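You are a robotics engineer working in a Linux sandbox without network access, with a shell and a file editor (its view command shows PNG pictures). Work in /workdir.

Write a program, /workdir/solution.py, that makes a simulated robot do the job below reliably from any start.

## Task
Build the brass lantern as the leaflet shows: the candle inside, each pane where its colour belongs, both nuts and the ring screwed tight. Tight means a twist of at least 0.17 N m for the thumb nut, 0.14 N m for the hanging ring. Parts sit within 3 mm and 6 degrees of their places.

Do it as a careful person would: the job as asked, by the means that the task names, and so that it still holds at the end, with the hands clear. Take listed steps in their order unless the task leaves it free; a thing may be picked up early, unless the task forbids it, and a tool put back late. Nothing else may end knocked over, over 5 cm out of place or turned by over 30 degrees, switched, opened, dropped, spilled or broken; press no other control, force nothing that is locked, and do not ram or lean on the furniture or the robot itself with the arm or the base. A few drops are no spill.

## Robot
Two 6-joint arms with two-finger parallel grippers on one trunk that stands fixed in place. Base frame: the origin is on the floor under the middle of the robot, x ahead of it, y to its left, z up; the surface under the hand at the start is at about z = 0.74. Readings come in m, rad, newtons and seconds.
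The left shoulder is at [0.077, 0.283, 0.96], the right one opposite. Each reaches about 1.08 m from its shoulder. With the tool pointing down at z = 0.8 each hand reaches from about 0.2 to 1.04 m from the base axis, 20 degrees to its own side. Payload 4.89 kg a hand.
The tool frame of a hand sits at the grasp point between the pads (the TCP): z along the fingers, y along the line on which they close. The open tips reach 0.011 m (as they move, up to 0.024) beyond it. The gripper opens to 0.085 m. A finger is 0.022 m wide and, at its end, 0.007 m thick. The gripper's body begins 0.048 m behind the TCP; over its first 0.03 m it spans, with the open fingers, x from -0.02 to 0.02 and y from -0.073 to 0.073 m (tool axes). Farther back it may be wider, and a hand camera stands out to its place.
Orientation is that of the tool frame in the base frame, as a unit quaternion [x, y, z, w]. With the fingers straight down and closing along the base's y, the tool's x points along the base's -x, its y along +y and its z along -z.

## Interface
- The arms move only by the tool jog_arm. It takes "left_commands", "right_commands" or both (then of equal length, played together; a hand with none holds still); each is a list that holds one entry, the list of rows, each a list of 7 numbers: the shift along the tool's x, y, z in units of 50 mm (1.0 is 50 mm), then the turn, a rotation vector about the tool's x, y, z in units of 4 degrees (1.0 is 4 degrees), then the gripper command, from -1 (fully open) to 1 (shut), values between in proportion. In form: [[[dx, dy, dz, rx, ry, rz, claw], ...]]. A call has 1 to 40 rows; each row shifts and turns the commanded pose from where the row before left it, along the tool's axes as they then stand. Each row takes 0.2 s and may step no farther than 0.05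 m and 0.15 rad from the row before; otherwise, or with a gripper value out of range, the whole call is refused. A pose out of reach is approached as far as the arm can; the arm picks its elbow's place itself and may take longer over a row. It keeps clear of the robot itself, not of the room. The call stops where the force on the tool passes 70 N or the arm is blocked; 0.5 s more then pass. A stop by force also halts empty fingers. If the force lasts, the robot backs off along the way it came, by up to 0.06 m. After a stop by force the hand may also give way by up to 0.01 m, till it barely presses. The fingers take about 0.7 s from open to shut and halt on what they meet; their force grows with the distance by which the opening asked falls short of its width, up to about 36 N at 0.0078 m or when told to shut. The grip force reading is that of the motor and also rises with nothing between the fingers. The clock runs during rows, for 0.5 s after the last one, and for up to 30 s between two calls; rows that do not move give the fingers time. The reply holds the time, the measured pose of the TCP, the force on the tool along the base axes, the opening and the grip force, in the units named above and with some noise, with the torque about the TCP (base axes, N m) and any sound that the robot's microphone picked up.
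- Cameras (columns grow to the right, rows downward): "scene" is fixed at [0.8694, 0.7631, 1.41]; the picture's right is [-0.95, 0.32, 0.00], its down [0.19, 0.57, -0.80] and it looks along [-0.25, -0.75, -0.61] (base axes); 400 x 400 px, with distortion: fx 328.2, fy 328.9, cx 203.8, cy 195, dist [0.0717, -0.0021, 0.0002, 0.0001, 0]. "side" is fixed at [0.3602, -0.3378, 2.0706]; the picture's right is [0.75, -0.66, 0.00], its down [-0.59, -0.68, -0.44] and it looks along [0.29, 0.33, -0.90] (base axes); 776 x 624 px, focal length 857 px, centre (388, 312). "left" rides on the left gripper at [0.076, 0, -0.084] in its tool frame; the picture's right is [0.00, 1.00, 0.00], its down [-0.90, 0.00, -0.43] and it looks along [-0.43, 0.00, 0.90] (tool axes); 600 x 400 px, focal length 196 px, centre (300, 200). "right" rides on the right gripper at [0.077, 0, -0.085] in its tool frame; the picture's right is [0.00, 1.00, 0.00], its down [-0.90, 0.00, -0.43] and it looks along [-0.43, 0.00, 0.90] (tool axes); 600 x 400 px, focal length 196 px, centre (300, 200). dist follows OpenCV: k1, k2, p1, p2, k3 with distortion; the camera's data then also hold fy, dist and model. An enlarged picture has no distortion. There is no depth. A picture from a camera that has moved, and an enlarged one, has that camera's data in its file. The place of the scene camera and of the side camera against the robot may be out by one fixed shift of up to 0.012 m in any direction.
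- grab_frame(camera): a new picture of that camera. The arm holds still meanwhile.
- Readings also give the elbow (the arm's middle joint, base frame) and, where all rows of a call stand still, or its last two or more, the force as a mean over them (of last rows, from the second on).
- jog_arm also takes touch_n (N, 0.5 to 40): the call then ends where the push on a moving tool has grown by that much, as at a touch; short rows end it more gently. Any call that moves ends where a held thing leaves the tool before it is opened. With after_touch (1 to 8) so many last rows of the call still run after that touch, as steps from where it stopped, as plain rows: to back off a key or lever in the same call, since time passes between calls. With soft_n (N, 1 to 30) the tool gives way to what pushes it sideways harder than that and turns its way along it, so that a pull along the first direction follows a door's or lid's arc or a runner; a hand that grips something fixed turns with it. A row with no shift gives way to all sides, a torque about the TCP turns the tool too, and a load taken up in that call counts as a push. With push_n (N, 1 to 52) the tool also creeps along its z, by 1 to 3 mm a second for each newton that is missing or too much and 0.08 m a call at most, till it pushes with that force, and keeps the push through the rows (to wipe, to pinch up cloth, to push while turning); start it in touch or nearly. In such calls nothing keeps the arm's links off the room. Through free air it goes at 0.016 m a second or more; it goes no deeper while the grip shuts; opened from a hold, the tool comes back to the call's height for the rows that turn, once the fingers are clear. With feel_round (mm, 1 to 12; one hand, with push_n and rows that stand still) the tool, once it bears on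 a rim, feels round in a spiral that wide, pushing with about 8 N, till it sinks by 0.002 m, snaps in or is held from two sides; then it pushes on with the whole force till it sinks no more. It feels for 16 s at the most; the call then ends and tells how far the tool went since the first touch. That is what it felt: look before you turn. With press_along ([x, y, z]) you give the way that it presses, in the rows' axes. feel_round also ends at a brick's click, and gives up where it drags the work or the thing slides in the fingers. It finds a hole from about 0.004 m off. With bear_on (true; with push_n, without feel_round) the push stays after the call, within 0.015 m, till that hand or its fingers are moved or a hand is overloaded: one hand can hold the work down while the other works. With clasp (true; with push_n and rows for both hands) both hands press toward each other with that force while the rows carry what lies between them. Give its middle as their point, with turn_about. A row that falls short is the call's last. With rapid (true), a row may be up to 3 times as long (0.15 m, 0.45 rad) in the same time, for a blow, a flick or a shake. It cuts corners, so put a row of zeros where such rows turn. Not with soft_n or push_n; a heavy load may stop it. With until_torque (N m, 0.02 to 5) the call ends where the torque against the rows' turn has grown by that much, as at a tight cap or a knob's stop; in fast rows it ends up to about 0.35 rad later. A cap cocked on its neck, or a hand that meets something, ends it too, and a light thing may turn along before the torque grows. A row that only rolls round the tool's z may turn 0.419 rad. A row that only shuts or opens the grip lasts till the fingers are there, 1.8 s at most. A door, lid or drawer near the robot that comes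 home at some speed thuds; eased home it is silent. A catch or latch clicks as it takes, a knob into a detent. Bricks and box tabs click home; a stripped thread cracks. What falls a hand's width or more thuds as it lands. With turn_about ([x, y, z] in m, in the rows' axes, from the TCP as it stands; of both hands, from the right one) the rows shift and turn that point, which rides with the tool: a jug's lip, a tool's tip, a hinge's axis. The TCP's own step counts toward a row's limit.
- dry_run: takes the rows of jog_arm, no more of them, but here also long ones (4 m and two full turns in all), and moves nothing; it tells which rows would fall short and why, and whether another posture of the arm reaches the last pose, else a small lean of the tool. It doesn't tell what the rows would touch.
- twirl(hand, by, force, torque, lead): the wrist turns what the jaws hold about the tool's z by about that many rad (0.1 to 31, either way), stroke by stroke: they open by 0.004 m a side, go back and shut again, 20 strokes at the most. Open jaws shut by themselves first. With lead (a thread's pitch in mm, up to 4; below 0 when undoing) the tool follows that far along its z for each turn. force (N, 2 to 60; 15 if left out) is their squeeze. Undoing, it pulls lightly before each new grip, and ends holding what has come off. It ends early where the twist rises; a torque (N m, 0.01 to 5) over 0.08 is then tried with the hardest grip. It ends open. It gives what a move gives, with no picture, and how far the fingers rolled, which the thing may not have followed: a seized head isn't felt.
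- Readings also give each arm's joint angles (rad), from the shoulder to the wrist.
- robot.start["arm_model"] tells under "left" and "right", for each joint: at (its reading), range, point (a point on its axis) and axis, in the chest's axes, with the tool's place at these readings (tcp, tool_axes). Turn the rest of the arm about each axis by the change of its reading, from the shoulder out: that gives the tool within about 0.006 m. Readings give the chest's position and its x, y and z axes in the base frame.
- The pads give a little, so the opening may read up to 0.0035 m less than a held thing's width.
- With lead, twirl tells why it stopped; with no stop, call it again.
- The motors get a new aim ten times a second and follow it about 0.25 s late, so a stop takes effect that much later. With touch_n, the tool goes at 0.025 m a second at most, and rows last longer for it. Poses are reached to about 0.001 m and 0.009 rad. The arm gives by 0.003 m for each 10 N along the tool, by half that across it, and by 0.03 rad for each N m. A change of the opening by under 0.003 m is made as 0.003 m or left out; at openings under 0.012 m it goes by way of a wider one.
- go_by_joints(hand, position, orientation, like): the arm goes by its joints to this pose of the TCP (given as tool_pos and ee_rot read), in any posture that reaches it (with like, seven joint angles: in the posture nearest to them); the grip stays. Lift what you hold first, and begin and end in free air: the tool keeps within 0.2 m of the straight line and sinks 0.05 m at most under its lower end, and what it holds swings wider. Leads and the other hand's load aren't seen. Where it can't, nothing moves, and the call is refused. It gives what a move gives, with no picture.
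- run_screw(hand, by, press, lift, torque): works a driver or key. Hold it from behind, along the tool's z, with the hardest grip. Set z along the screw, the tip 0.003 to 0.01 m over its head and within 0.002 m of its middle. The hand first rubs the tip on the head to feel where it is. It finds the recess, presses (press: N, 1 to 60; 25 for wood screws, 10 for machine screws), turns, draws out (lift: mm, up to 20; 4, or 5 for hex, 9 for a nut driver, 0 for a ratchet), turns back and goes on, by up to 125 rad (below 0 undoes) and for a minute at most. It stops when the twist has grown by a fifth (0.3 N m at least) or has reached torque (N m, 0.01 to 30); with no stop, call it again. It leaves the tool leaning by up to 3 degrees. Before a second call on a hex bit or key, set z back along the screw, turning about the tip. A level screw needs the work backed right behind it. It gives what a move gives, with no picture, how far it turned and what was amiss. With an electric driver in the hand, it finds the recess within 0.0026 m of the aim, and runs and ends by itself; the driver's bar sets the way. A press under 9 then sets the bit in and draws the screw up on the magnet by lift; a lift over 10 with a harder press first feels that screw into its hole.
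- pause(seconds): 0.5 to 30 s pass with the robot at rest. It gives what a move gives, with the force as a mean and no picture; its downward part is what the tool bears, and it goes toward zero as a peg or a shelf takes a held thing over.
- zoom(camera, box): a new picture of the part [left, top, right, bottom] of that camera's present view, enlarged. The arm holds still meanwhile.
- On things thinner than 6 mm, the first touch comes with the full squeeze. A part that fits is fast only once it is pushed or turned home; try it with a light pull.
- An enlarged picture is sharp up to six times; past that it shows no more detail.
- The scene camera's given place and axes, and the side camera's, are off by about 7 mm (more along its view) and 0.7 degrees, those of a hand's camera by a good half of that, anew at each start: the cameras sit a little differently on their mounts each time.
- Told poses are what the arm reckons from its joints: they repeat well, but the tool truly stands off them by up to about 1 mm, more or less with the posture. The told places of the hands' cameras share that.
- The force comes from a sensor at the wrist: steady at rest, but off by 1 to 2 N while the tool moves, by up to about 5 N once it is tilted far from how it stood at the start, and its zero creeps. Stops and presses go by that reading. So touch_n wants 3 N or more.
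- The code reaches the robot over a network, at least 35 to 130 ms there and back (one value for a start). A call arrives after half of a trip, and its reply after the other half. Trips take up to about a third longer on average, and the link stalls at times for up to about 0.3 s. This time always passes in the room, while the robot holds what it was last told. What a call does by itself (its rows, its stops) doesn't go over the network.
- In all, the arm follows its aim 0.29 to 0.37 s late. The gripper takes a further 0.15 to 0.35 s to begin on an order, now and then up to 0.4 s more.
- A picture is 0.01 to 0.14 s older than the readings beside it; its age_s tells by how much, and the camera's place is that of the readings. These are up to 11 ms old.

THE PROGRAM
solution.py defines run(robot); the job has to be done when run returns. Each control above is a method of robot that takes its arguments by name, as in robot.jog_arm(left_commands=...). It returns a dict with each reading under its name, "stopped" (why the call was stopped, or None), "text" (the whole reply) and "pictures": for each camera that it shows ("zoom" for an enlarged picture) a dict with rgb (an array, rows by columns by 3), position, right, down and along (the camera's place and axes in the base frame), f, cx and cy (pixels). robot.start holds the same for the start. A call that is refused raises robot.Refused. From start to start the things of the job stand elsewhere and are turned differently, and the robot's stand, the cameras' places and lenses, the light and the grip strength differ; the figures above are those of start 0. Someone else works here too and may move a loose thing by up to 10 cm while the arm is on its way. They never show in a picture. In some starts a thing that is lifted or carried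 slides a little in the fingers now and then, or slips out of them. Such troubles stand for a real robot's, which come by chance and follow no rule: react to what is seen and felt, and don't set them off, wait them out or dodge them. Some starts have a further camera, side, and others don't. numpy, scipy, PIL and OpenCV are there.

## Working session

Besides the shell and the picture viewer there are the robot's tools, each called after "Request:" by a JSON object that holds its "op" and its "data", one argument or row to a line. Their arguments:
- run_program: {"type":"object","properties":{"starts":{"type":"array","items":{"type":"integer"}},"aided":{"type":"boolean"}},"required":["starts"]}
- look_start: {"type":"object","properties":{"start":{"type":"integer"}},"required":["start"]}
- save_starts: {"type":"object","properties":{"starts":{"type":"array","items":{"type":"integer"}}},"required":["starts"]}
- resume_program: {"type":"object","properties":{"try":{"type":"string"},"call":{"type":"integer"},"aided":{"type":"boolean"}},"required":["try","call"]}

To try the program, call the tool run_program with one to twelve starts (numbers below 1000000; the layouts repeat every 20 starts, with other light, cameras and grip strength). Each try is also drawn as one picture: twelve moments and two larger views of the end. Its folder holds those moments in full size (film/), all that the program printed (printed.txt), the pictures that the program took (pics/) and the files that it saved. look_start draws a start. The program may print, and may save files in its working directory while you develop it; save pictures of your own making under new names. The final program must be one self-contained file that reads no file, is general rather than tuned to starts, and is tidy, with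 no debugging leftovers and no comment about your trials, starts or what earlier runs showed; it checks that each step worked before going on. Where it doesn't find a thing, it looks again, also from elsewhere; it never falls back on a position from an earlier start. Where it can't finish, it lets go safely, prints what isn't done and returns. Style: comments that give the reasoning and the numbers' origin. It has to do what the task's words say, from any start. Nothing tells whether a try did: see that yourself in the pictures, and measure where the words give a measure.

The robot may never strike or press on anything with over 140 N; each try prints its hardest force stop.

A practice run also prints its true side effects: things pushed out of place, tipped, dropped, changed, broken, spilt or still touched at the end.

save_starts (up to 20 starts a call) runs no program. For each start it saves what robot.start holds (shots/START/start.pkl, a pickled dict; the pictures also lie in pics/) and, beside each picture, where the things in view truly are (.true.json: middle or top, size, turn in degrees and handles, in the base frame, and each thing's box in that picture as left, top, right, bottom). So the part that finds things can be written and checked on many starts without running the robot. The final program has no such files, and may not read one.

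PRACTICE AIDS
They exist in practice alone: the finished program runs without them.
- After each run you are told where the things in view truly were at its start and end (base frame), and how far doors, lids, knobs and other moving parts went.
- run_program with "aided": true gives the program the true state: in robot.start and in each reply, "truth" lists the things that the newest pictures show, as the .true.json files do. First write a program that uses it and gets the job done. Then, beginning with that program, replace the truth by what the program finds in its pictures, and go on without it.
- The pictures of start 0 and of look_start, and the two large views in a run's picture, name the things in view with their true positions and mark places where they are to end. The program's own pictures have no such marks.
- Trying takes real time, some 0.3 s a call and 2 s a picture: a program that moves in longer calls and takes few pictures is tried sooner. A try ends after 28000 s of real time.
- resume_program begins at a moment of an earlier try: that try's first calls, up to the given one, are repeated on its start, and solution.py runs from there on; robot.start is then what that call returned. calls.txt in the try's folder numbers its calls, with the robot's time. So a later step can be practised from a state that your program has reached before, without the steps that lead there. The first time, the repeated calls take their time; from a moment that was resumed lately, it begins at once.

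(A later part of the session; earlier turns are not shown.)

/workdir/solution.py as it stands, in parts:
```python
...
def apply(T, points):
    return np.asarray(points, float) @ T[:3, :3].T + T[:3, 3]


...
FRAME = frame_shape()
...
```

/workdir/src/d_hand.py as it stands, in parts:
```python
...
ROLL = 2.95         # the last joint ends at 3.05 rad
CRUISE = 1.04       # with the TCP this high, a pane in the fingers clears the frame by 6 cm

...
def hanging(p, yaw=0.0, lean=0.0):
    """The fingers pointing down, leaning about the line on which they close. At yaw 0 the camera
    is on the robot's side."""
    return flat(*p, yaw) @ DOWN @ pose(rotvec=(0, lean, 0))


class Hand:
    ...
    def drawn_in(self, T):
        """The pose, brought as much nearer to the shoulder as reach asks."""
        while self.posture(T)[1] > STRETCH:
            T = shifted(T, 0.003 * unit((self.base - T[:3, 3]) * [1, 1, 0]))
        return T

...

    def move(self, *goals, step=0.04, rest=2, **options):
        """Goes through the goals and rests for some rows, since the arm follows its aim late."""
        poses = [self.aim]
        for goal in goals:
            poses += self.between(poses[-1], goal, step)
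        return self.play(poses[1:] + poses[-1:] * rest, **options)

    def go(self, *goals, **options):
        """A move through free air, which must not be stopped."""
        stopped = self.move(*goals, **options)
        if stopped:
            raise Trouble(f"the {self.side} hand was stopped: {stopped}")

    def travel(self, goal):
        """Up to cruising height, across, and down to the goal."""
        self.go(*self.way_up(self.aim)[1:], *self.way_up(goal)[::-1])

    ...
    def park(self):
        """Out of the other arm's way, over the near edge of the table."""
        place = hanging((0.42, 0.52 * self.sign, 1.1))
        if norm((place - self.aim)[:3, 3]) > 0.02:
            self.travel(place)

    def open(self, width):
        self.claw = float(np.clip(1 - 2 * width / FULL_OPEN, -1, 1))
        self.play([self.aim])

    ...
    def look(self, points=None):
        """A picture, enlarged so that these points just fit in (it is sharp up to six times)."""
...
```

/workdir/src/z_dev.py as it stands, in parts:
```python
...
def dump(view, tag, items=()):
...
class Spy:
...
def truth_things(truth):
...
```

```bash
cd /workdir; cat src/z_dev.py src/y1.py; cat tools/lib.py tools/m.py
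```

```text
# ======================================================================== development hooks
import pickle, time, json
np.set_printoptions(precision=2, suppress=True, linewidth=220)
def show(T): return f'{T[:3,3]*1000} {np.degrees(rotvec(T))}'
_count=[0]
def dump(view, tag, items=()):
    _count[0]+=1; name=f'{_count[0]:03d}_{tag}'
    im=cv2.convertScaleAbs(view.image[...,::-1],alpha=1.25); im=cv2.resize(im,None,fx=1.5,fy=1.5,interpolation=cv2.INTER_CUBIC)
    for shape,T,others in items:
        l,n,o=view.edges(shape,T,others,8)
        for u,oo in zip(view.project(apply(T,l)),o): cv2.circle(im,tuple(np.round(((u+.5)*1.5-.5)*16).astype(int)),14,(255,0,255) if oo else (255,255,0),-1,cv2.LINE_AA,4)
    cv2.imwrite(name+'.jpg',im,[cv2.IMWRITE_JPEG_QUALITY,90])
    pickle.dump(dict(view.picture,width=view.width,side=view.hand.side,mount=view.hand.mount,poses=[T for _,T,_ in items],truth=view.truth),open(name+'.pkl','wb'))
    return name
_vinit=View.__init__
def _vi(self,picture,hand):
    _vinit(self,picture,hand); self.picture=picture; self.width=hand.width; self.truth=getattr(hand.robot,'truth',None)
View.__init__=_vi
class Spy:
    def __init__(s,robot): s.r=robot; s.start=robot.start; s.Refused=robot.Refused; s.truth=robot.start.get('truth'); s.n=0
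    def __getattr__(s,name):
        def call(**kw):
            r=getattr(s.r,name)(**kw); s.n+=1
            if r.get('truth') is not None: s.truth=r['truth']
            if name not in('zoom','grab_frame'):
                side='left' if 'left_commands' in kw or kw.get('hand')=='left' else 'right'
                opt={k:v for k,v in kw.items() if not k.endswith('_commands')}
                rows=len(kw[side+'_commands'][0]) if side+'_commands' in kw else ''
                if side+'_tool_pos' in r:
                    print(f"    [{s.n}] {name} {side[0]} {rows} {opt or ''} t={r.get('time')} p={np.array(r[side+'_tool_pos'])*1000} F={np.array(r[side+'_contact_force'])} T={np.array(r[side+'_torque'])} w={r[side+'_gripper_width']*1000:.1f} ff={r[side+'_finger_force']} q7={r[side+'_joint angles'][-1]}"+(f" STOP {r['stopped']}" if r['stopped'] else ''))
                for l in r['text'].split('\n'):
                    if l and not l.startswith(('time:','left_','right_','chest','left joints allow','right joints allow','truth')) and l!=r['stopped']: print('       >>',l[:400])
            return r
        return call
def truth_things(truth):
    out=[]
    for t in truth:
        n=t['name']; x,y,z=t['centre']; a=np.radians(t['yaw'])
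        if n=='hanging ring': out.append(('ring',RING,flat(x,y,.748,a)@pose(rotvec=[np.radians(105.6),0,0])@pose([0,0,-.024])))
        elif n=='pane rack': out.append(('rack',RACK,flat(x,y,TABLE,a)))
        elif n.endswith('pane'): out.append((n,PANE,flat(x,y,TABLE+RACK_FLOOR,a)))
        elif n in('lantern frame','lantern roof','pillar candle','thumb nut'): out.append((n.split()[1],dict(frame=FRAME,roof=ROOF,candle=CANDLE,nut=NUT)[n.split()[1]],flat(x,y,TABLE,a)))
    return out
from scipy.optimize import least_squares
def spun(T,shape,degs):
    c=apply(T,shape.middle); return [pose(c)@flat(0,0,0,np.radians(a))@pose(-c)@T for a in degs]
def calibrate(hand,F):
    views,seen=[],[]
    for yaw in np.radians([-80,0,80]):
        hand.travel(hand.drawn_in(hanging((*F[:2,3],0.98),yaw))) if not views else hand.go(hand.drawn_in(hanging((*F[:2,3],0.98),yaw)))
        v=hand.look(apply(F,FRAME.corners)); T=match([v],FRAME,spun(F,FRAME,(-4,0,4)),0.02)
        T=fit([v],FRAME,T,(10,10,10,1,1,5),reaches=(10,7,4,3,2,2)); print('cal',dump(v,'cal',[(FRAME,T,())]),show(T),likeness([v],FRAME,T))
        views.append(v); seen.append(v.project(apply(T,FRAME.corners[::7])))
    told=hand.mount
    def res(x):
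        hand.mount=told@pose(x[:3]*MM,x[3:6]*MM); G=flat(*(F[:2,3]+x[6:8]*MM),TABLE,yaw_of(F)+x[8]*MM)
        return np.r_[np.concatenate([(v.project(apply(G,FRAME.corners[::7]))-uv).ravel() for v,uv in zip(views,seen)]),x[:6]*0.3]
    s=least_squares(res,np.zeros(9)); x=s.x; print('mount',x,'rms',res(x).std())
    return flat(*(F[:2,3]+x[6:8]*MM),TABLE,yaw_of(F)+x[8]*MM)
def locate(hand,tag,shape,T,slack=(5,5,0,0,0,5),others=(),span=.008,degs=(-6,0,6)):
    v=hand.look(apply(T,shape.corners)); M=match([v],shape,spun(T,shape,degs),span,others=others); M=fit([v],shape,M,slack,others=others)
    print('locate',dump(v,tag,[(shape,M,others)]),'moved',show(inv(T)@M),'q',round(likeness([v],shape,M,others),2)); return M
def watch(hand,point,normal=None):
    opts=[]
    for b in np.radians(np.arange(60,136,5)):
        T=hanging((0,0,0),-hand.sign*(np.pi-b),np.radians(-40)); sight=T[:3,:3]@[-np.sin(.26),0,np.cos(.26)]
        T=shifted(T,point-0.36*sight-(T@hand.mount)[:3,3])
        if hand.reaches(T): opts.append((0.2*abs(b-1.8)-(abs(sight@normal) if normal is not None else 0),b,T))
    _,b,T=min(opts,key=lambda o:o[0]); print('watch',np.degrees(b),show(T))
    if hand.width<0.08: hand.open(FULL_OPEN)
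    hand.travel(T)
def pick(hand,tag,shape,T,G,width,slack=(5,5,0,0,0,5),others=(),up=0.05):
  for attempt in range(3):
    hand.open(width+0.024)
    hand.travel(shifted(T@G,up*UP))
    T=locate(hand,tag,shape,T,slack,others)
    hand.go(shifted(T@G,0.03*UP),rest=0); print('touch',hand.move(T@G,step=0.005,touch_n=4))
    v=hand.look(apply(T,shape.corners)); dump(v,tag+'_open',[(shape,T,others)])
    hand.shut(); hand.held=inv(v.tool)@T; hand.held[1,3]=0
    if hand.move(shifted(hand.aim,0.03*UP),step=0.01,rest=0) or hand.move(hand.way_up(hand.aim)[-1]): print('SLIP'); continue
    return
def line_up(hand,other,tag,shape,F,local,height,tol,others=lambda F:[],normal=None):
    watch(other,apply(shifted(F@local,height*UP),np.zeros(3)),normal)
    for k in range(4):
        goal=shifted(F@local,height*UP)@inv(hand.held)
        if k==0: hand.travel(goal)
        else: hand.go(shifted(goal,0.012*UP),goal,step=0.012)
        T=hand.aim@hand.held
        near=apply(F@local,[0,0,height])+np.array([[1,1,0],[1,-1,0],[-1,1,0],[-1,-1,0],[0,0,-1]])*.04
        v=hand.look(np.vstack([apply(T,shape.corners),near])); w=other.look(np.vstack([apply(T,shape.corners),apply(F,FRAME.corners)]))
        T=v.tool@hand.held
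        oth=others(F)+[(shape,T)]; grip=[(v.gripper,v.tool)]
        F2=fit([v],FRAME,F,(2,2,0,0,0,1),others=oth); print('frame',show(inv(F)@F2),'q',round(likeness([v],FRAME,F2,oth),2)); F=F2
        Fw=fit([w],FRAME,F,(1,1,1,.1,.1,.2),others=oth+grip,reaches=(10,7,4,3,2,2)); print('watch',show(inv(F)@Fw),'q',round(likeness([w],FRAME,Fw,oth+grip),2)); w.tool=F@inv(Fw)@w.tool
        hid=others(F)+[(FRAME,F)]+grip
        M=fit([v,w],shape,T,(3,1,3,1,3,1),pivot=v.tool,others=hid,reaches=(12,7,4,3,2,2))
        print('inhand',tag,'delta',show(inv(v.tool)@M@inv(hand.held)),'q',round(likeness([v],shape,M,hid),2),round(likeness([w],shape,M,hid),2)); hand.held=inv(v.tool)@M
        dump(v,tag+'_hover',[(shape,M,hid),(FRAME,F,oth)]); dump(w,tag+'_watch',[(shape,M,hid),(FRAME,F,oth+grip)])
        e=inv(shifted(F@local,height*UP))@M; print('ERROR',show(e))
        if norm(e[:2,3])<tol and norm(rotvec(e)[:2])<0.006: break
    return F
def nearest(hand,opts): return min(opts,key=lambda o:abs(hand.posture(o[0])[2]))[1]
def run(robot):
    robot=Spy(robot); L,R=Hand(robot,'left'),Hand(robot,'right')
    W=truth_things(robot.start['truth']); get=lambda n:[T for m,s,T in W if m==n]
    F=get('frame')[0]
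    L.park(); F=calibrate(R,F); R.park(); F=calibrate(L,F)
    # candle
    C=get('candle')[0]; C=flat(*C[:3,3]); G=hanging((0,0,0.0696-0.02+fingertip(.034)))
    pick(L,'candle',CANDLE,C,G,.034,(5,5,0,0,0,0))
    local=nearest(L,[(F@flat(0,0,DECK,a)@G,flat(0,0,DECK,a)) for a in np.radians(np.arange(0,360,60))])
    F=line_up(L,R,'candle',CANDLE,F,local,0.02,0.0006)
    print('touch',L.lower(0.026),show(inv(F@local)@L.pose@L.held)); L.open(.044); L.go(L.way_up(L.aim)[-1])
    inside=[(CANDLE,flat(0,0,DECK))]
    for colour,a0 in(('red',30),('green',90),('blue',150)):
        slots=sorted([flat(0,0,0,np.radians(a))@flat(SLOT_OUT,0,DECK,np.pi/2) for a in(a0,a0+180)],key=lambda S:-(F@S)[1,3])
        for P,hand,slot in zip(sorted(get(colour+' pane'),key=lambda T:-T[1,3]),(L,R),slots):
            (R if hand is L else L).park()
            G=nearest(hand,[(P@g,g) for g in[hanging((0,0,0.108-0.024+0.0238),a) for a in(0,np.pi)]])
            rack=[(RACK,flat(*P[:2,3],TABLE,yaw_of(P)))]
            pick(hand,colour,PANE,P,G,.004,(3,3,.3,1,1,3),rack)
            local=nearest(hand,[(F@slot@flat(0,0,0,a)@G,slot@flat(0,0,0,a)) for a in(0,np.pi)])
            F=line_up(hand,R if hand is L else L,colour,PANE,F,local,0.114,0.00025,lambda F:[(s,F@T) for s,T in inside],(F@local)[:3,1])
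            t=hand.lower(0.014); print('touch',t,show(inv(F@local)@hand.pose@hand.held))
            if t:
                v=hand.look(apply(hand.aim@hand.held,PANE.corners)); dump(v,'stuck'); return
            t=hand.lower(0.094,step=0.005,touch=8); print('touch',t,show(inv(F@local)@hand.pose@hand.held))
            t=hand.lower(0.012,touch=6); print('touch',t,show(inv(F@local)@hand.pose@hand.held))
            hand.open(.018); hand.go(hand.way_up(hand.aim)[-1]); inside.append((PANE,local))
    L.park()
    O=get('roof')[0]; G=nearest(R,[(O@g,g) for g in[hanging((0,0,0.058+fingertip(.024)),a) for a in(np.pi/2,-np.pi/2)]])
    pick(R,'roof',ROOF,O,G,.024)
    local=nearest(R,[(F@flat(0,0,EAVES,a)@G,flat(0,0,EAVES,a)) for a in(0,np.pi)])
    F=line_up(R,L,'roof',ROOF,F,local,0.019,0.0004,lambda F:[(s,F@T) for s,T in inside])
    print('touch',R.lower(0.025),show(inv(F@local)@R.pose@R.held)); R.open(.05); R.go(R.way_up(R.aim)[-1]); inside.append((ROOF,local))
    R.park()
    N=max(get('nut'),key=lambda T:T[1,3]); G=nearest(L,[(N@g,g) for g in[hanging((0,0,0.012+fingertip(.024)),a) for a in np.radians(np.arange(0,360,36))]])
    pick(L,'nut',NUT,N,G,.024)
    local=nearest(L,[(F@flat(STUD_OUT,0,EAVES+EAR,a)@G,flat(STUD_OUT,0,EAVES+EAR,a)) for a in np.radians(np.arange(0,360,36))])
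    F=line_up(L,R,'nut',NUT,F,local,0.016,0.0003,lambda F:[(s,F@T) for s,T in inside])
    print('touch',L.lower(0.02),show(inv(F@local)@L.pose@L.held))
    v=L.look(apply(L.aim@L.held,NUT.corners)); dump(v,'nut_on'); dump(R.look(apply(L.aim@L.held,NUT.corners)),'nut_on_w')
    pickle.dump(dict(F=F,mounts=(L.mount,R.mount),held=L.held),open('state.pkl','wb'))
    L.note(robot.twirl(hand='left',by=12.0,lead=1.0,torque=0.22)); print(show(inv(F@local)@L.pose@L.held)); L.aim=L.pose
    v=L.look(apply(L.aim@L.held,NUT.corners)); dump(v,'nut_tw'); dump(R.look(apply(L.aim@L.held,NUT.corners)),'nut_tw_w')
import os,pickle,glob,json,time
os.environ['OMP_NUM_THREADS']='1'; os.environ['OPENBLAS_NUM_THREADS']='1'
for _f in sorted(glob.glob('/workdir/src/[a-h]_*.py')): exec(compile(open(_f).read(),_f,'exec'))
np.set_printoptions(precision=2,suppress=True,linewidth=200)
class FakeHand:
    def __init__(s,side,width=.085,mount=None): s.side=side; s.width=width; s.mount=told_mount(side) if mount is None else mount
def loadview(f,hand):
    p=pickle.load(open(f,'rb')); hand.width=p.get('width',.085); return View(p,hand)
def draw(view,items,scale=1.5,gain=1.2):
    im=cv2.resize(cv2.convertScaleAbs(view.image[...,::-1],alpha=gain),None,fx=scale,fy=scale,interpolation=cv2.INTER_CUBIC)
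    for shape,T,others in items:
        l,n,o=view.edges(shape,T,others)
        for u,oo in zip(view.project(apply(T,l)),o): cv2.circle(im,tuple(np.round(((u+.5)*scale-.5)*16).astype(int)),14,(255,0,255) if oo else (255,255,0),-1,cv2.LINE_AA,4)
    return im
def sheet(ims,out,cols=2):
    ims=list(ims)
    while len(ims)%cols: ims.append(ims[0]*0)
    cv2.imwrite(out,np.vstack([np.hstack(ims[i:i+cols]) for i in range(0,len(ims),cols)]))
def show(T): return f'{T[:3,3]*1000} {np.degrees(rotvec(T))}'
def load(f):
    f=glob.glob(f if f.endswith('.pkl') else 'runs/'+f+'*.pkl')[0]
    p=pickle.load(open(f,'rb')); v=View(p,FakeHand(p['side'],p['width'],p['mount'])); v.p=p; return v
def crop(v,point,half=40,scale=8,items=()):
    u=np.rint(v.project(np.array(point))).astype(int); im=draw(v,items,scale,1.3)
    im=cv2.copyMakeBorder(im,*[half*scale]*4,cv2.BORDER_CONSTANT)
    return im[u[1]*scale:(u[1]+2*half)*scale,u[0]*scale:(u[0]+2*half)*scale]
import sys,cv2,numpy as np
# usage: m.py out cols scale files...
out,cols,sc=sys.argv[1],int(sys.argv[2]),float(sys.argv[3])
ims=[]
for f in sys.argv[4:]:
    im=cv2.imread(f)
    if im is None: print('missing',f); continue
    if ims: 
        h,w=ims[0].shape[:2]; k=min(h/im.shape[0],w/im.shape[1]); im=cv2.resize(im,None,fx=k,fy=k,interpolation=cv2.INTER_AREA if k<1 else cv2.INTER_CUBIC); o=np.zeros((h,w,3),np.uint8); im=im[:h,:w]; o[:im.shape[0],:im.shape[1]]=im; im=o
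    else: im=cv2.resize(im,None,fx=sc,fy=sc,interpolation=cv2.INTER_AREA if sc<1 else cv2.INTER_CUBIC)
    cv2.putText(im,f.split('/')[-1][:-4],(4,14),0,0.5,(0,255,255),1)
    ims.append(im)
while len(ims)%cols: ims.append(np.zeros_like(ims[0]))
cv2.imwrite(out,np.vstack([np.hstack(ims[i:i+cols]) for i in range(0,len(ims),cols)]))
```

```bash
cd /workdir; cat src/y2.py | sed -n '50,200p'; ls runs; ls shots/0 shots/0/pics; cat shots/0/pics/*scene*.true.json | head -c 3000
```

```text
        F2=fit([v],FRAME,F,(2,2,0,0,0,1),others=oth); print('frame',show(inv(F)@F2),'q',round(likeness([v],FRAME,F2,oth),2)); F=F2
        Fw=fit([w],FRAME,F,(1,1,1,.1,.1,.2),others=oth+grip,reaches=(10,7,4,3,2,2)); print('watch',show(inv(F)@Fw),'q',round(likeness([w],FRAME,Fw,oth+grip),2)); w.tool=F@inv(Fw)@w.tool
        hid=others(F)+[(FRAME,F)]+grip
        M=fit([v,w],shape,T,(3,1,3,1,3,1),pivot=v.tool,others=hid,reaches=(12,7,4,3,2,2))
        print('inhand',tag,'delta',show(inv(v.tool)@M@inv(hand.held)),'q',round(likeness([v],shape,M,hid),2),round(likeness([w],shape,M,hid),2)); hand.held=inv(v.tool)@M
        dump(v,tag+'_hover',[(shape,M,hid),(FRAME,F,oth)]); dump(w,tag+'_watch',[(shape,M,hid),(FRAME,F,oth+grip)])
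        e=inv(shifted(F@local,height*UP))@M; print('ERROR',show(e))
        if norm(e[:2,3])<tol and norm(rotvec(e)[:2])<0.006: break
    return F
def nearest(hand,opts): return min(opts,key=lambda o:abs(hand.posture(o[0])[2]))[1]
F0=np.array([[0.020813776051108734, 0.999783369898946, -1.1726068827310821e-13, 0.6917408101814493], [-0.9997833698989461, 0.020813776051108724, 1.7856859458754285e-13, 0.047556417534555744], [1.8097054896011815e-13, 1.1351859934089913e-13, 1.0, 0.7400000000000115], [0.0, 0.0, 0.0, 1.0]])
MOUNTS=np.array([[[-8.196665800033496e-05, -0.9028360912453256, -0.42998486674106207, 0.07482002645327679], [0.9999944251317003, -0.0015093393930822024, 0.0029785231435532533, 0.0005041894391953331], [-0.003338111290410845, -0.42998222549247134, 0.9028311817685266, -0.08043398138294114], [0.0, 0.0, 0.0, 1.0]], [[0.0002703335949015923, -0.9027129325068682, -0.4302432897845101, 0.07713799353071579], [0.9999999525161899, 0.00018038181004862214, 0.00024986000223059784, -0.0008338179230735911], [-0.00014794379195719344, -0.43024333690047195, 0.9027129384058818, -0.08352771030351464], [0.0, 0.0, 0.0, 1.0]]])

def run(robot):
    robot=Spy(robot); L,R=Hand(robot,'left'),Hand(robot,'right'); L.mount,R.mount=MOUNTS; F=F0
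    L.claw=1-2*L.width/.085
    for k in range(2):
        r=L.note(robot.twirl(hand='left',by=31.0,lead=1.0,torque=0.22)); L.aim=L.pose
        print(r['text'])
        dump(R.look(apply(F@flat(STUD_OUT,0,EAVES),NUT.corners)),'nut_tw_w'); print([t for t in robot.truth if 'nut' in t['name'] or 'frame' in t['name']])
        if r['stopped'] or 'twist' in r['text']: break
    L.shut()
    for k in range(8):
        L.play([L.aim@flat(0,0,0,0.015)]*4)
    L.open(0.04); L.park(); R.park()
    T=flat(.738,-.096,.748,np.radians(114))@pose(rotvec=[np.radians(105.6),0,0])@pose([0,0,-.024])
    cands=[]
    for a in(np.pi/2,-np.pi/2):
        c=apply(T,[0,0,.002]); cands.append(hanging((c[0],c[1],TABLE+0.003+fingertip(.026)),yaw_of(T)+a))
    G=inv(T)@min(cands,key=lambda c:abs(R.posture(c)[2]))
    pick(R,'ring',RING,T,G,.026,(5,5,1,0,0,5))
    v=R.look(apply(R.aim@R.held,RING.corners)); M=fit([v],RING,v.tool@R.held,(2,.5,2,2,5,2),pivot=v.tool); dump(v,'ring_up',[(RING,M,())]); print(show(inv(v.tool)@M@inv(R.held))); R.held=inv(v.tool)@M
    # meeting: the ring's z points at the other hand, 37 degrees above level
    H=np.array([0.5,0,1.1]); opts=[]
    for a in(0,np.pi):
        Tr=pose(H,(-np.radians(53),0,0))@flat(0,0,-HOOP_MIDDLE,a); opts.append((Tr,Tr@inv(R.held)))
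    Tr,A=min(opts,key=lambda o:o[1][2,2]); print('A',show(A),R.posture(A))
    GB=hanging((0,0,0.024+fingertip(.005)))
    B=min([Tr@flat(0,0,0,a)@GB for a in(0,np.pi)],key=lambda b:abs(L.posture(b)[2])); GB=inv(Tr)@B; print('B',show(B),L.posture(B))
    R.travel(shifted(A,[0,-.1,0])); R.go(A); L.open(0.03); L.travel(B@pose([0,0,-.15])); L.go(B@pose([0,0,-.05]))
    for k in range(2):
        v=R.look(apply(Tr,RING.corners)); w=L.look(apply(Tr,RING.corners)); Tr=v.tool@R.held; oth=[(v.gripper,v.tool)]
        M=fit([w],RING,Tr,(2,2,2,2,2,2),others=oth,reaches=(14,10,7,4,3,2,2)); dump(w,'meet',[(RING,M,oth)]); dump(v,'meetA',[(RING,Tr,())]); print('meet',show(inv(Tr)@M),likeness([w],RING,M,oth))
        if k==0: L.go(M@GB,step=0.01)
    L.shut(); L.held=inv(w.tool)@M; L.held[1,3]=0; R.open(0.05); L.go(L.aim@pose([0,0,-.08]),step=.02); R.go(R.aim@pose([0,0,-.08])); R.park()
    spot=flat(.55,-.12,TABLE,0); spot=min([spot@flat(0,0,0,a) for a in(0,np.pi)],key=lambda s:abs(L.posture(s@inv(L.held))[2]))
    L.travel(shifted(spot@inv(L.held),0.008*UP))
    v=L.look(apply(L.aim@L.held,RING.corners)); M=fit([v],RING,v.tool@L.held,(2,.5,2,2,5,2),pivot=v.tool); dump(v,'ring_B',[(RING,M,())]); print(show(inv(spot)@M))
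    print(L.lower(0.015)); L.open(0.03); L.go(shifted(L.aim,0.05*UP))
    G=inv(spot)@hanging(apply(spot,[0,0,0.013+fingertip(.005)]))
    pick(L,'ring2',RING,spot,G,.005)
    roof=F@flat(0,0,EAVES); local=nearest(L,[(roof@flat(0,0,ROOF_KNOB,a)@G,flat(0,0,EAVES+ROOF_KNOB,a)) for a in(0,np.pi)])
    L.go(shifted(L.aim,0.04*UP))
    global CRUISE; CRUISE=1.07
    F=line_up(L,R,'ring',RING,F,local,0.013,0.0005,lambda F:[(ROOF,F@flat(0,0,EAVES))])
    print('touch',L.lower(0.02),show(inv(F@local)@L.pose@L.held))
    dump(R.look(apply(F@local,RING.corners)),'ring_on')
    L.open(0.046); L.go(L.aim@flat(0,0,0,0)); dump(R.look(apply(F@local,RING.corners)),'ring_on2'); print([t for t in robot.truth if 'ring' in t['name']])
    pickle.dump(dict(F=F,local=local,aim=L.aim),open('state.pkl','wb'))
002_start18
003_start18
004_start10
005_start18
005_start6
006_start8
007_start12
007_start13
007_start15
008_start1
008_start12
008_start13
008_start15
009_start12
shots/0:
pics
start.pkl

shots/0/pics:
000_left.json
000_left.png
000_left.true.json
000_right.json
000_right.png
000_right.true.json
000_scene.json
000_scene.png
000_scene.true.json
000_side.json
000_side.png
000_side.true.json
{"time_s": 0.0, "things": [{"name": "lantern frame", "centre": [0.698, 0.14, 0.814], "size": [0.176, 0.135, 0.148], "yaw": 59.0, "tilt": 0, "foot_top_z": [0.74, 0.888], "box": [169, 191, 222, 271]}, {"name": "green pane", "centre": [0.871, 0.344, 0.802], "size": [0.048, 0.004, 0.108], "yaw": -89.0, "tilt": 0, "foot_top_z": [0.748, 0.856], "box": [139, 292, 151, 340]}, {"name": "red pane", "centre": [0.873, 0.269, 0.802], "size": [0.048, 0.004, 0.108], "yaw": -89.0, "tilt": 0, "foot_top_z": [0.748, 0.856], "box": [133, 266, 142, 308]}, {"name": "blue pane", "centre": [0.874, 0.194, 0.802], "size": [0.048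, 0.004, 0.108], "yaw": -89.0, "tilt": 0, "foot_top_z": [0.748, 0.856], "box": [127, 243, 136, 283]}, {"name": "red pane", "centre": [0.859, -0.124, 0.802], "size": [0.048, 0.004, 0.108], "yaw": -91.0, "tilt": 0, "foot_top_z": [0.748, 0.856], "box": [118, 173, 125, 206]}, {"name": "blue pane", "centre": [0.858, -0.199, 0.802], "size": [0.048, 0.004, 0.108], "yaw": -91.0, "tilt": 0, "foot_top_z": [0.748, 0.856]}, {"name": "green pane", "centre": [0.856, -0.274, 0.802], "size": [0.048, 0.004, 0.108], "yaw": -91.0, "tilt": 0, "foot_top_z": [0.748, 0.856]}, {"name": "pillar candle", "centre": [0.751, 0.328, 0.776], "size": [0.034, 0.034, 0.072], "yaw": 124.0, "tilt": 0, "foot_top_z": [0.74, 0.812], "box": [190, 287, 205, 318]}, {"name": "lantern roof", "centre": [0.705, -0.167, 0.781], "size": [0.182, 0.118, 0.082], "yaw": 165.0, "tilt": 0, "foot_top_z": [0.74, 0.822], "handles": [[0.705, -0.167, 0.804]], "box": [141, 171, 193, 201]}, {"name": "thumb nut", "centre": [0.602, 0.369, 0.755], "size": [0.025, 0.025, 0.03], "yaw": -162.0, "tilt": 0, "foot_top_z": [0.74, 0.77], "box": [260, 297, 272, 312]}, {"name": "thumb nut", "centre": [0.658, 0.33, 0.755], "size": [0.025, 0.025, 0.03], "yaw": -31.0, "tilt": 0, "foot_top_z": [0.74, 0.77], "box": [231, 290, 242, 305]}, {"name": "hanging ring", "centre": [0.898, 0.062, 0.748], "size": [0.039, 0.026, 0.048], "yaw": -114.0, "tilt": 106, "foot_top_z": [0.729, 0.767], "box": [109, 240, 127, 252]}, {"name": "pane rack", "centre": [0.858, -0.199, 0.753], "size": [0.22, 0.06, 0.026], "yaw": -91.0, "tilt": 0, "foot_top_z": [0.74, 0.766], "box": [110, 170, 136, 215]}, {"name": "pane rack", "centre": [0.873, 0.269, 0.753], "size": [0.22, 0.06, 0.026], "yaw": -89.0, "tilt": 0, "foot_top_z": [0.74, 0.766], "box": [120, 262, 166, 355]}]}
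```

View /workdir/start0/pics/000_side.png

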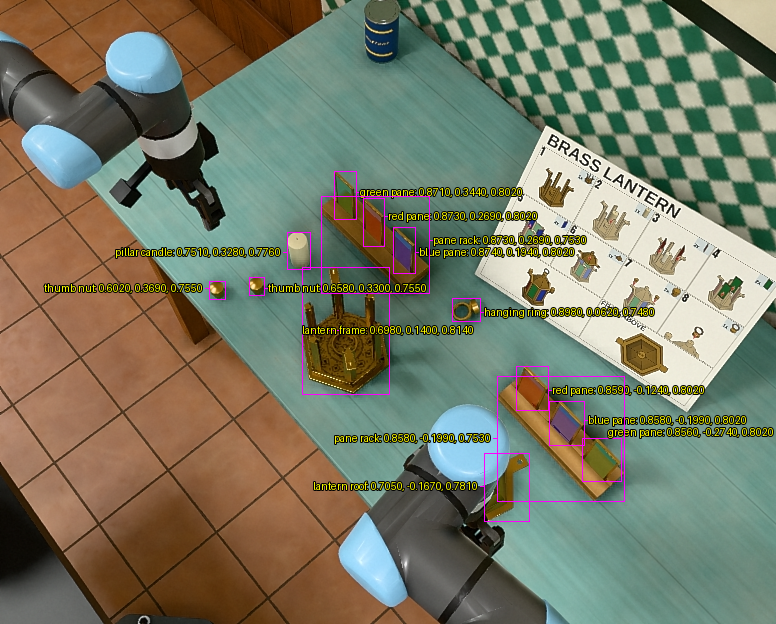

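View /workdir/start0/pics/000_scene.png

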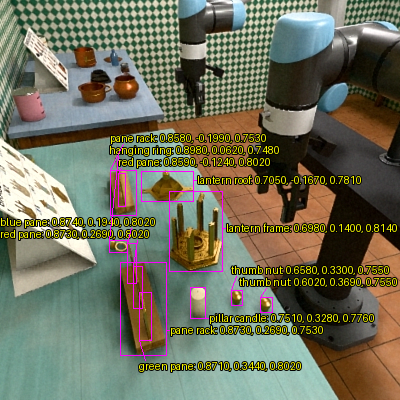

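```bash
cd /workdir; python3 tools/m.py v/a.png 2 1 shots/0/pics/000_left.png shots/0/pics/000_right.png shots/3/pics/000_left.png shots/8/pics/000_right.png; head -c 5000 runs/009_start12/printed.txt | cut -c1-260
```

```text
    [1] twirl l  {'hand': 'left', 'by': 31.0, 'lead': 1.0, 'torque': 0.22} t=588.3 p=[693.7 -32.7 914. ] F=[ 0.1 -0.6  0.5] T=[ 0.07  0.02 -0.01] w=37.7 ff=0.0 q7=-2.583
       >> fingers rolled: 15.882
       >> strokes: 6
time: 588.3
left_tool_pos: [0.6937, -0.0327, 0.914]
left_ee_rot: [0.998, 0.055, 0.001, -0.001]
left_contact_force: [0.1, -0.6, 0.5]
left_mean force: [0.05, -0.54, 0.47]
left_torque: [0.07, 0.02, -0.01]
left_gripper_width: 0.0377
left_finger_force: 0.0
left_joint angles: [0.449, 0.757, 0.0, 1.105, 1.862, 1.574, -2.583]
left_elbow: [0.3199, 0.2868, 1.2691]
right_tool_pos: [0.6495, -0.2073, 1.0854]
right_ee_rot: [-0.573, 0.745, 0.208, 0.27]
right_contact_force: [-1.2, -0.5, 0.6]
right_mean force: [-1.38, -0.51, 0.44]
right_torque: [0.0, -0.13, -0.07]
right_gripper_width: 0.0848
right_finger_force: 0.0
right_joint angles: [-0.131, 0.152, 0.0, 1.73, 1.986, 0.881, -1.403]
right_elbow: [0.124, -0.4211, 1.38]
chest position: [0.0001, 0.0001, 0.96]
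chest axes: [[1.0, 0.0, 0.0], [0.0, 1.0, 0.0], [0.0, 0.0, 1.0]]
fingers rolled: 15.882
strokes: 6
[{'name': 'lantern frame', 'centre': [0.691, 0.047, 0.814], 'size': [0.176, 0.135, 0.148], 'yaw': -88.0, 'tilt': 0, 'foot_top_z': [0.74, 0.888]}, {'name': 'thumb nut', 'centre': [0.693, -0.033, 0.893], 'size': [0.025, 0.025, 0.03], 'yaw': 87.0, 'tilt': 0, 'foo
    [3] twirl l  {'hand': 'left', 'by': 31.0, 'lead': 1.0, 'torque': 0.22} t=647.3 p=[693.5 -33.2 912.8] F=[0.3 0.1 0.1] T=[-0.03  0.05 -0.03] w=37.7 ff=0.1 q7=-0.276 STOP the twist at the wrist rose to the torque asked for
       >> fingers rolled: 9.791
       >> strokes: 6
       >> stopped: the twist at the wrist rose to the torque asked for
time: 647.3
left_tool_pos: [0.6935, -0.0332, 0.9128]
left_ee_rot: [0.355, 0.935, 0.005, -0.002]
left_contact_force: [0.3, 0.1, 0.1]
left_mean force: [0.33, 0.05, 0.16]
left_torque: [-0.03, 0.05, -0.03]
left_gripper_width: 0.0377
left_finger_force: 0.1
left_joint angles: [0.45, 0.761, 0.0, 1.1, 1.857, 1.58, -0.276]
left_elbow: [0.321, 0.286, 1.2681]
right_tool_pos: [0.6496, -0.2073, 1.0855]
right_ee_rot: [-0.573, 0.745, 0.208, 0.27]
right_contact_force: [-1.4, -0.5, 0.6]
right_mean force: [-1.22, -0.54, 0.47]
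right_torque: [0.0, -0.16, -0.09]
right_gripper_width: 0.0848
right_finger_force: 0.1
right_joint angles: [-0.131, 0.152, 0.0, 1.73, 1.986, 0.881, -1.403]
right_elbow: [0.124, -0.4211, 1.38]
chest position: [0.0001, 0.0001, 0.96]
chest axes: [[1.0, 0.0, 0.0], [0.0, 1.0, 0.0], [0.0, 0.0, 1.0]]
fingers rolled: 9.791
strokes: 6
stopped: the twist at the wrist rose to the torque asked for
[{'name': 'lantern frame', 'centre': [0.691, 0.047, 0.814], 'size': [0.176, 0.135, 0.148], 'yaw': -88.0, 'tilt': 0, 'foot_top_z': [0.74, 0.888]}, {'name': 'thumb nut', 'centre': [0.693, -0.033, 0.892], 'size': [0.025, 0.025, 0.03], 'yaw': -143.0, 'tilt': 0, 'f
    [5] jog_arm l 1  t=649.0 p=[693.5 -33.2 912.9] F=[0.8 1.2 0.9] T=[-0.02  0.11  0.08] w=24.8 ff=37.9 q7=-0.276
    [6] jog_arm l 4  t=650.5 p=[693.5 -33.2 912.9] F=[-0.4  0.   0.6] T=[-0.26  0.2   0.11] w=24.8 ff=38.5 q7=-0.283
    [7] jog_arm l 4  t=652.1 p=[693.5 -33.2 912.9] F=[0.6 1.2 0.8] T=[-0.18  0.19  0.2 ] w=24.8 ff=38.1 q7=-0.297
    [8] jog_arm l 4  t=653.6 p=[693.5 -33.2 912.9] F=[0.8 1.1 0.1] T=[0.02 0.03 0.19] w=24.8 ff=37.2 q7=-0.311
    [9] jog_arm l 4  t=655.1 p=[693.5 -33.2 912.9] F=[ 0.6 -1.4  0. ] T=[0.15 0.   0.15] w=24.8 ff=37.7 q7=-0.328
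    [10] jog_arm l 4  t=656.9 p=[693.4 -33.2 912.9] F=[ 0.3 -1.2  0. ] T=[ 0.15 -0.01  0.18] w=24.8 ff=37.6 q7=-0.342
    [11] jog_arm l 4  t=658.4 p=[693.4 -33.2 912.8] F=[0.4 0.4 0.5] T=[-0.24  0.27  0.17] w=24.8 ff=37.4 q7=-0.354
    [12] jog_arm l 4  t=659.9 p=[693.4 -33.2 912.8] F=[-0.4 -0.1  1.1] T=[-0.21  0.16  0.22] w=24.8 ff=37.9 q7=-0.37
    [13] jog_arm l 4  t=661.5 p=[693.4 -33.2 912.8] F=[-0.2  0.4  1.1] T=[-0.23  0.21  0.19] w=24.8 ff=38.0 q7=-0.386
    [14] jog_arm l 1  t=662.8 p=[693.4 -33.2 912.8] F=[0.2 0.  0.2] T=[-0.02  0.03 -0.03] w=40.7 ff=0.2 q7=-0.396
    [15] jog_arm l 22  t=668.0 p=[ 418.7  519.7 1099.8] F=[ 0.3 -0.8  0.4] T=[0.09 0.04 0.01] w=40.7 ff=0.0 q7=-0.635
    [16] jog_arm r 17  t=672.1 p=[ 419.8 -520.6 1100.2] F=[-0.1  0.1  0. ] T=[-0.02 -0.03  0.  ] w=84.8 ff=0.1 q7=-0.639
    [17] jog_arm r 1  t=673.6 p=[ 419.9 -520.6 1100.2] F=[0.  0.  0.2] T=[-0.02 -0.01  0.  ] w=50.0 ff=0.0 q7=-0.639
    [18] jog_arm r 21  t=678.5 p=[ 719.2 -107.   817.9] F=[ 2.9 -6.   4.3] T=[ 0.74  0.32 -0.05] w=50.0 ff=1.3 q7=-0.169
locate 003_ring moved [0.19 0.58 0.11] [ 0.   -0.05  0.02] q 0.87
    [20] jog_arm r 1  t=679.8 p=[ 719.  -106.7  800.8] F=[  1.4 -11.5   9.9] T=[1.47 0.25 0.11] w=50.4 ff=2.3 q7=-0.175
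    [21] 
```

View /workdir/v/a.png

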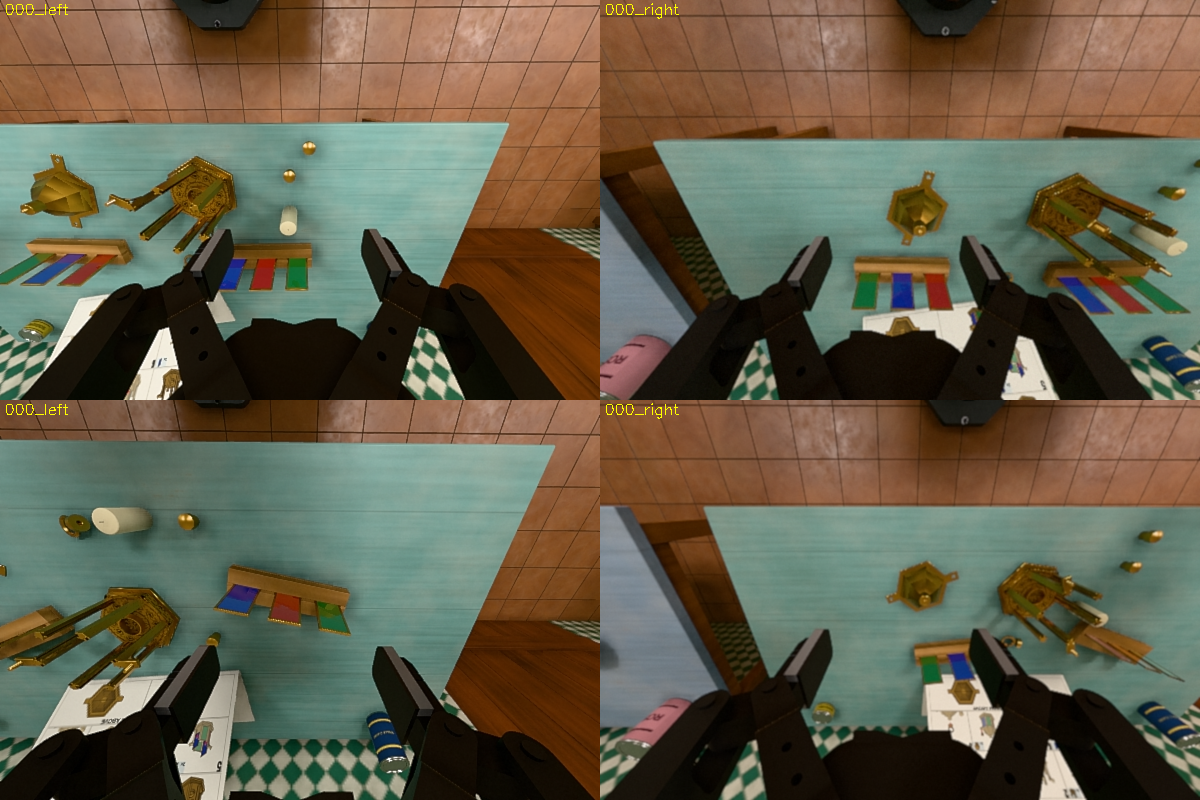

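```bash
cd /workdir; python3 - <<'E'
import re
s=open('src/d_hand.py').read()
s=s.replace('CRUISE = 1.04       # with the TCP this high, a pane in the fingers clears the frame by 6 cm','CRUISE = 1.06       # with the TCP this high, the fingers and what they hold clear the lantern by 4 cm')
s=s.replace('def move(self, *goals, step=0.04,','def move(self, *goals, step=0.048,')
s=s.replace('place = hanging((0.42, 0.52 * self.sign, 1.1))','place = hanging((0.45, 0.52 * self.sign, CRUISE))')
open('src/d_hand.py','w').write(s)
E
cat > src/y3.py <<'E'
def run(robot):
    robot=Spy(robot); L,R=Hand(robot,'left'),Hand(robot,'right')
    W=truth_things(robot.start['truth']); F=[T for m,s,T in W if m=='frame']
    R.park()
    for hand in (L,R):
        for x,y in((0.60,0.45),(0.82,0.45),(0.78,0.12),(0.60,0.12)):
            hand.travel(hand.drawn_in(hanging((x,y*hand.sign+0.05,CRUISE))))
            dump(hand.look(),'survey')
            F=F or [T for m,s,T in truth_things(robot.truth) if m=='frame']
        for yaw in np.radians([-80,0,80]):
            hand.go(*([hand.drawn_in(hanging((*F[0][:2,3],CRUISE),yaw))] if yaw<-1 else []),hand.drawn_in(hanging((*F[0][:2,3],0.98),yaw)))
            dump(hand.look(apply(F[0],FRAME.corners)),'cal')
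        hand.park()
E
cat src/[a-d]_*.py src/z_dev.py src/y3.py > solution.py
```

```text
(no output)
```

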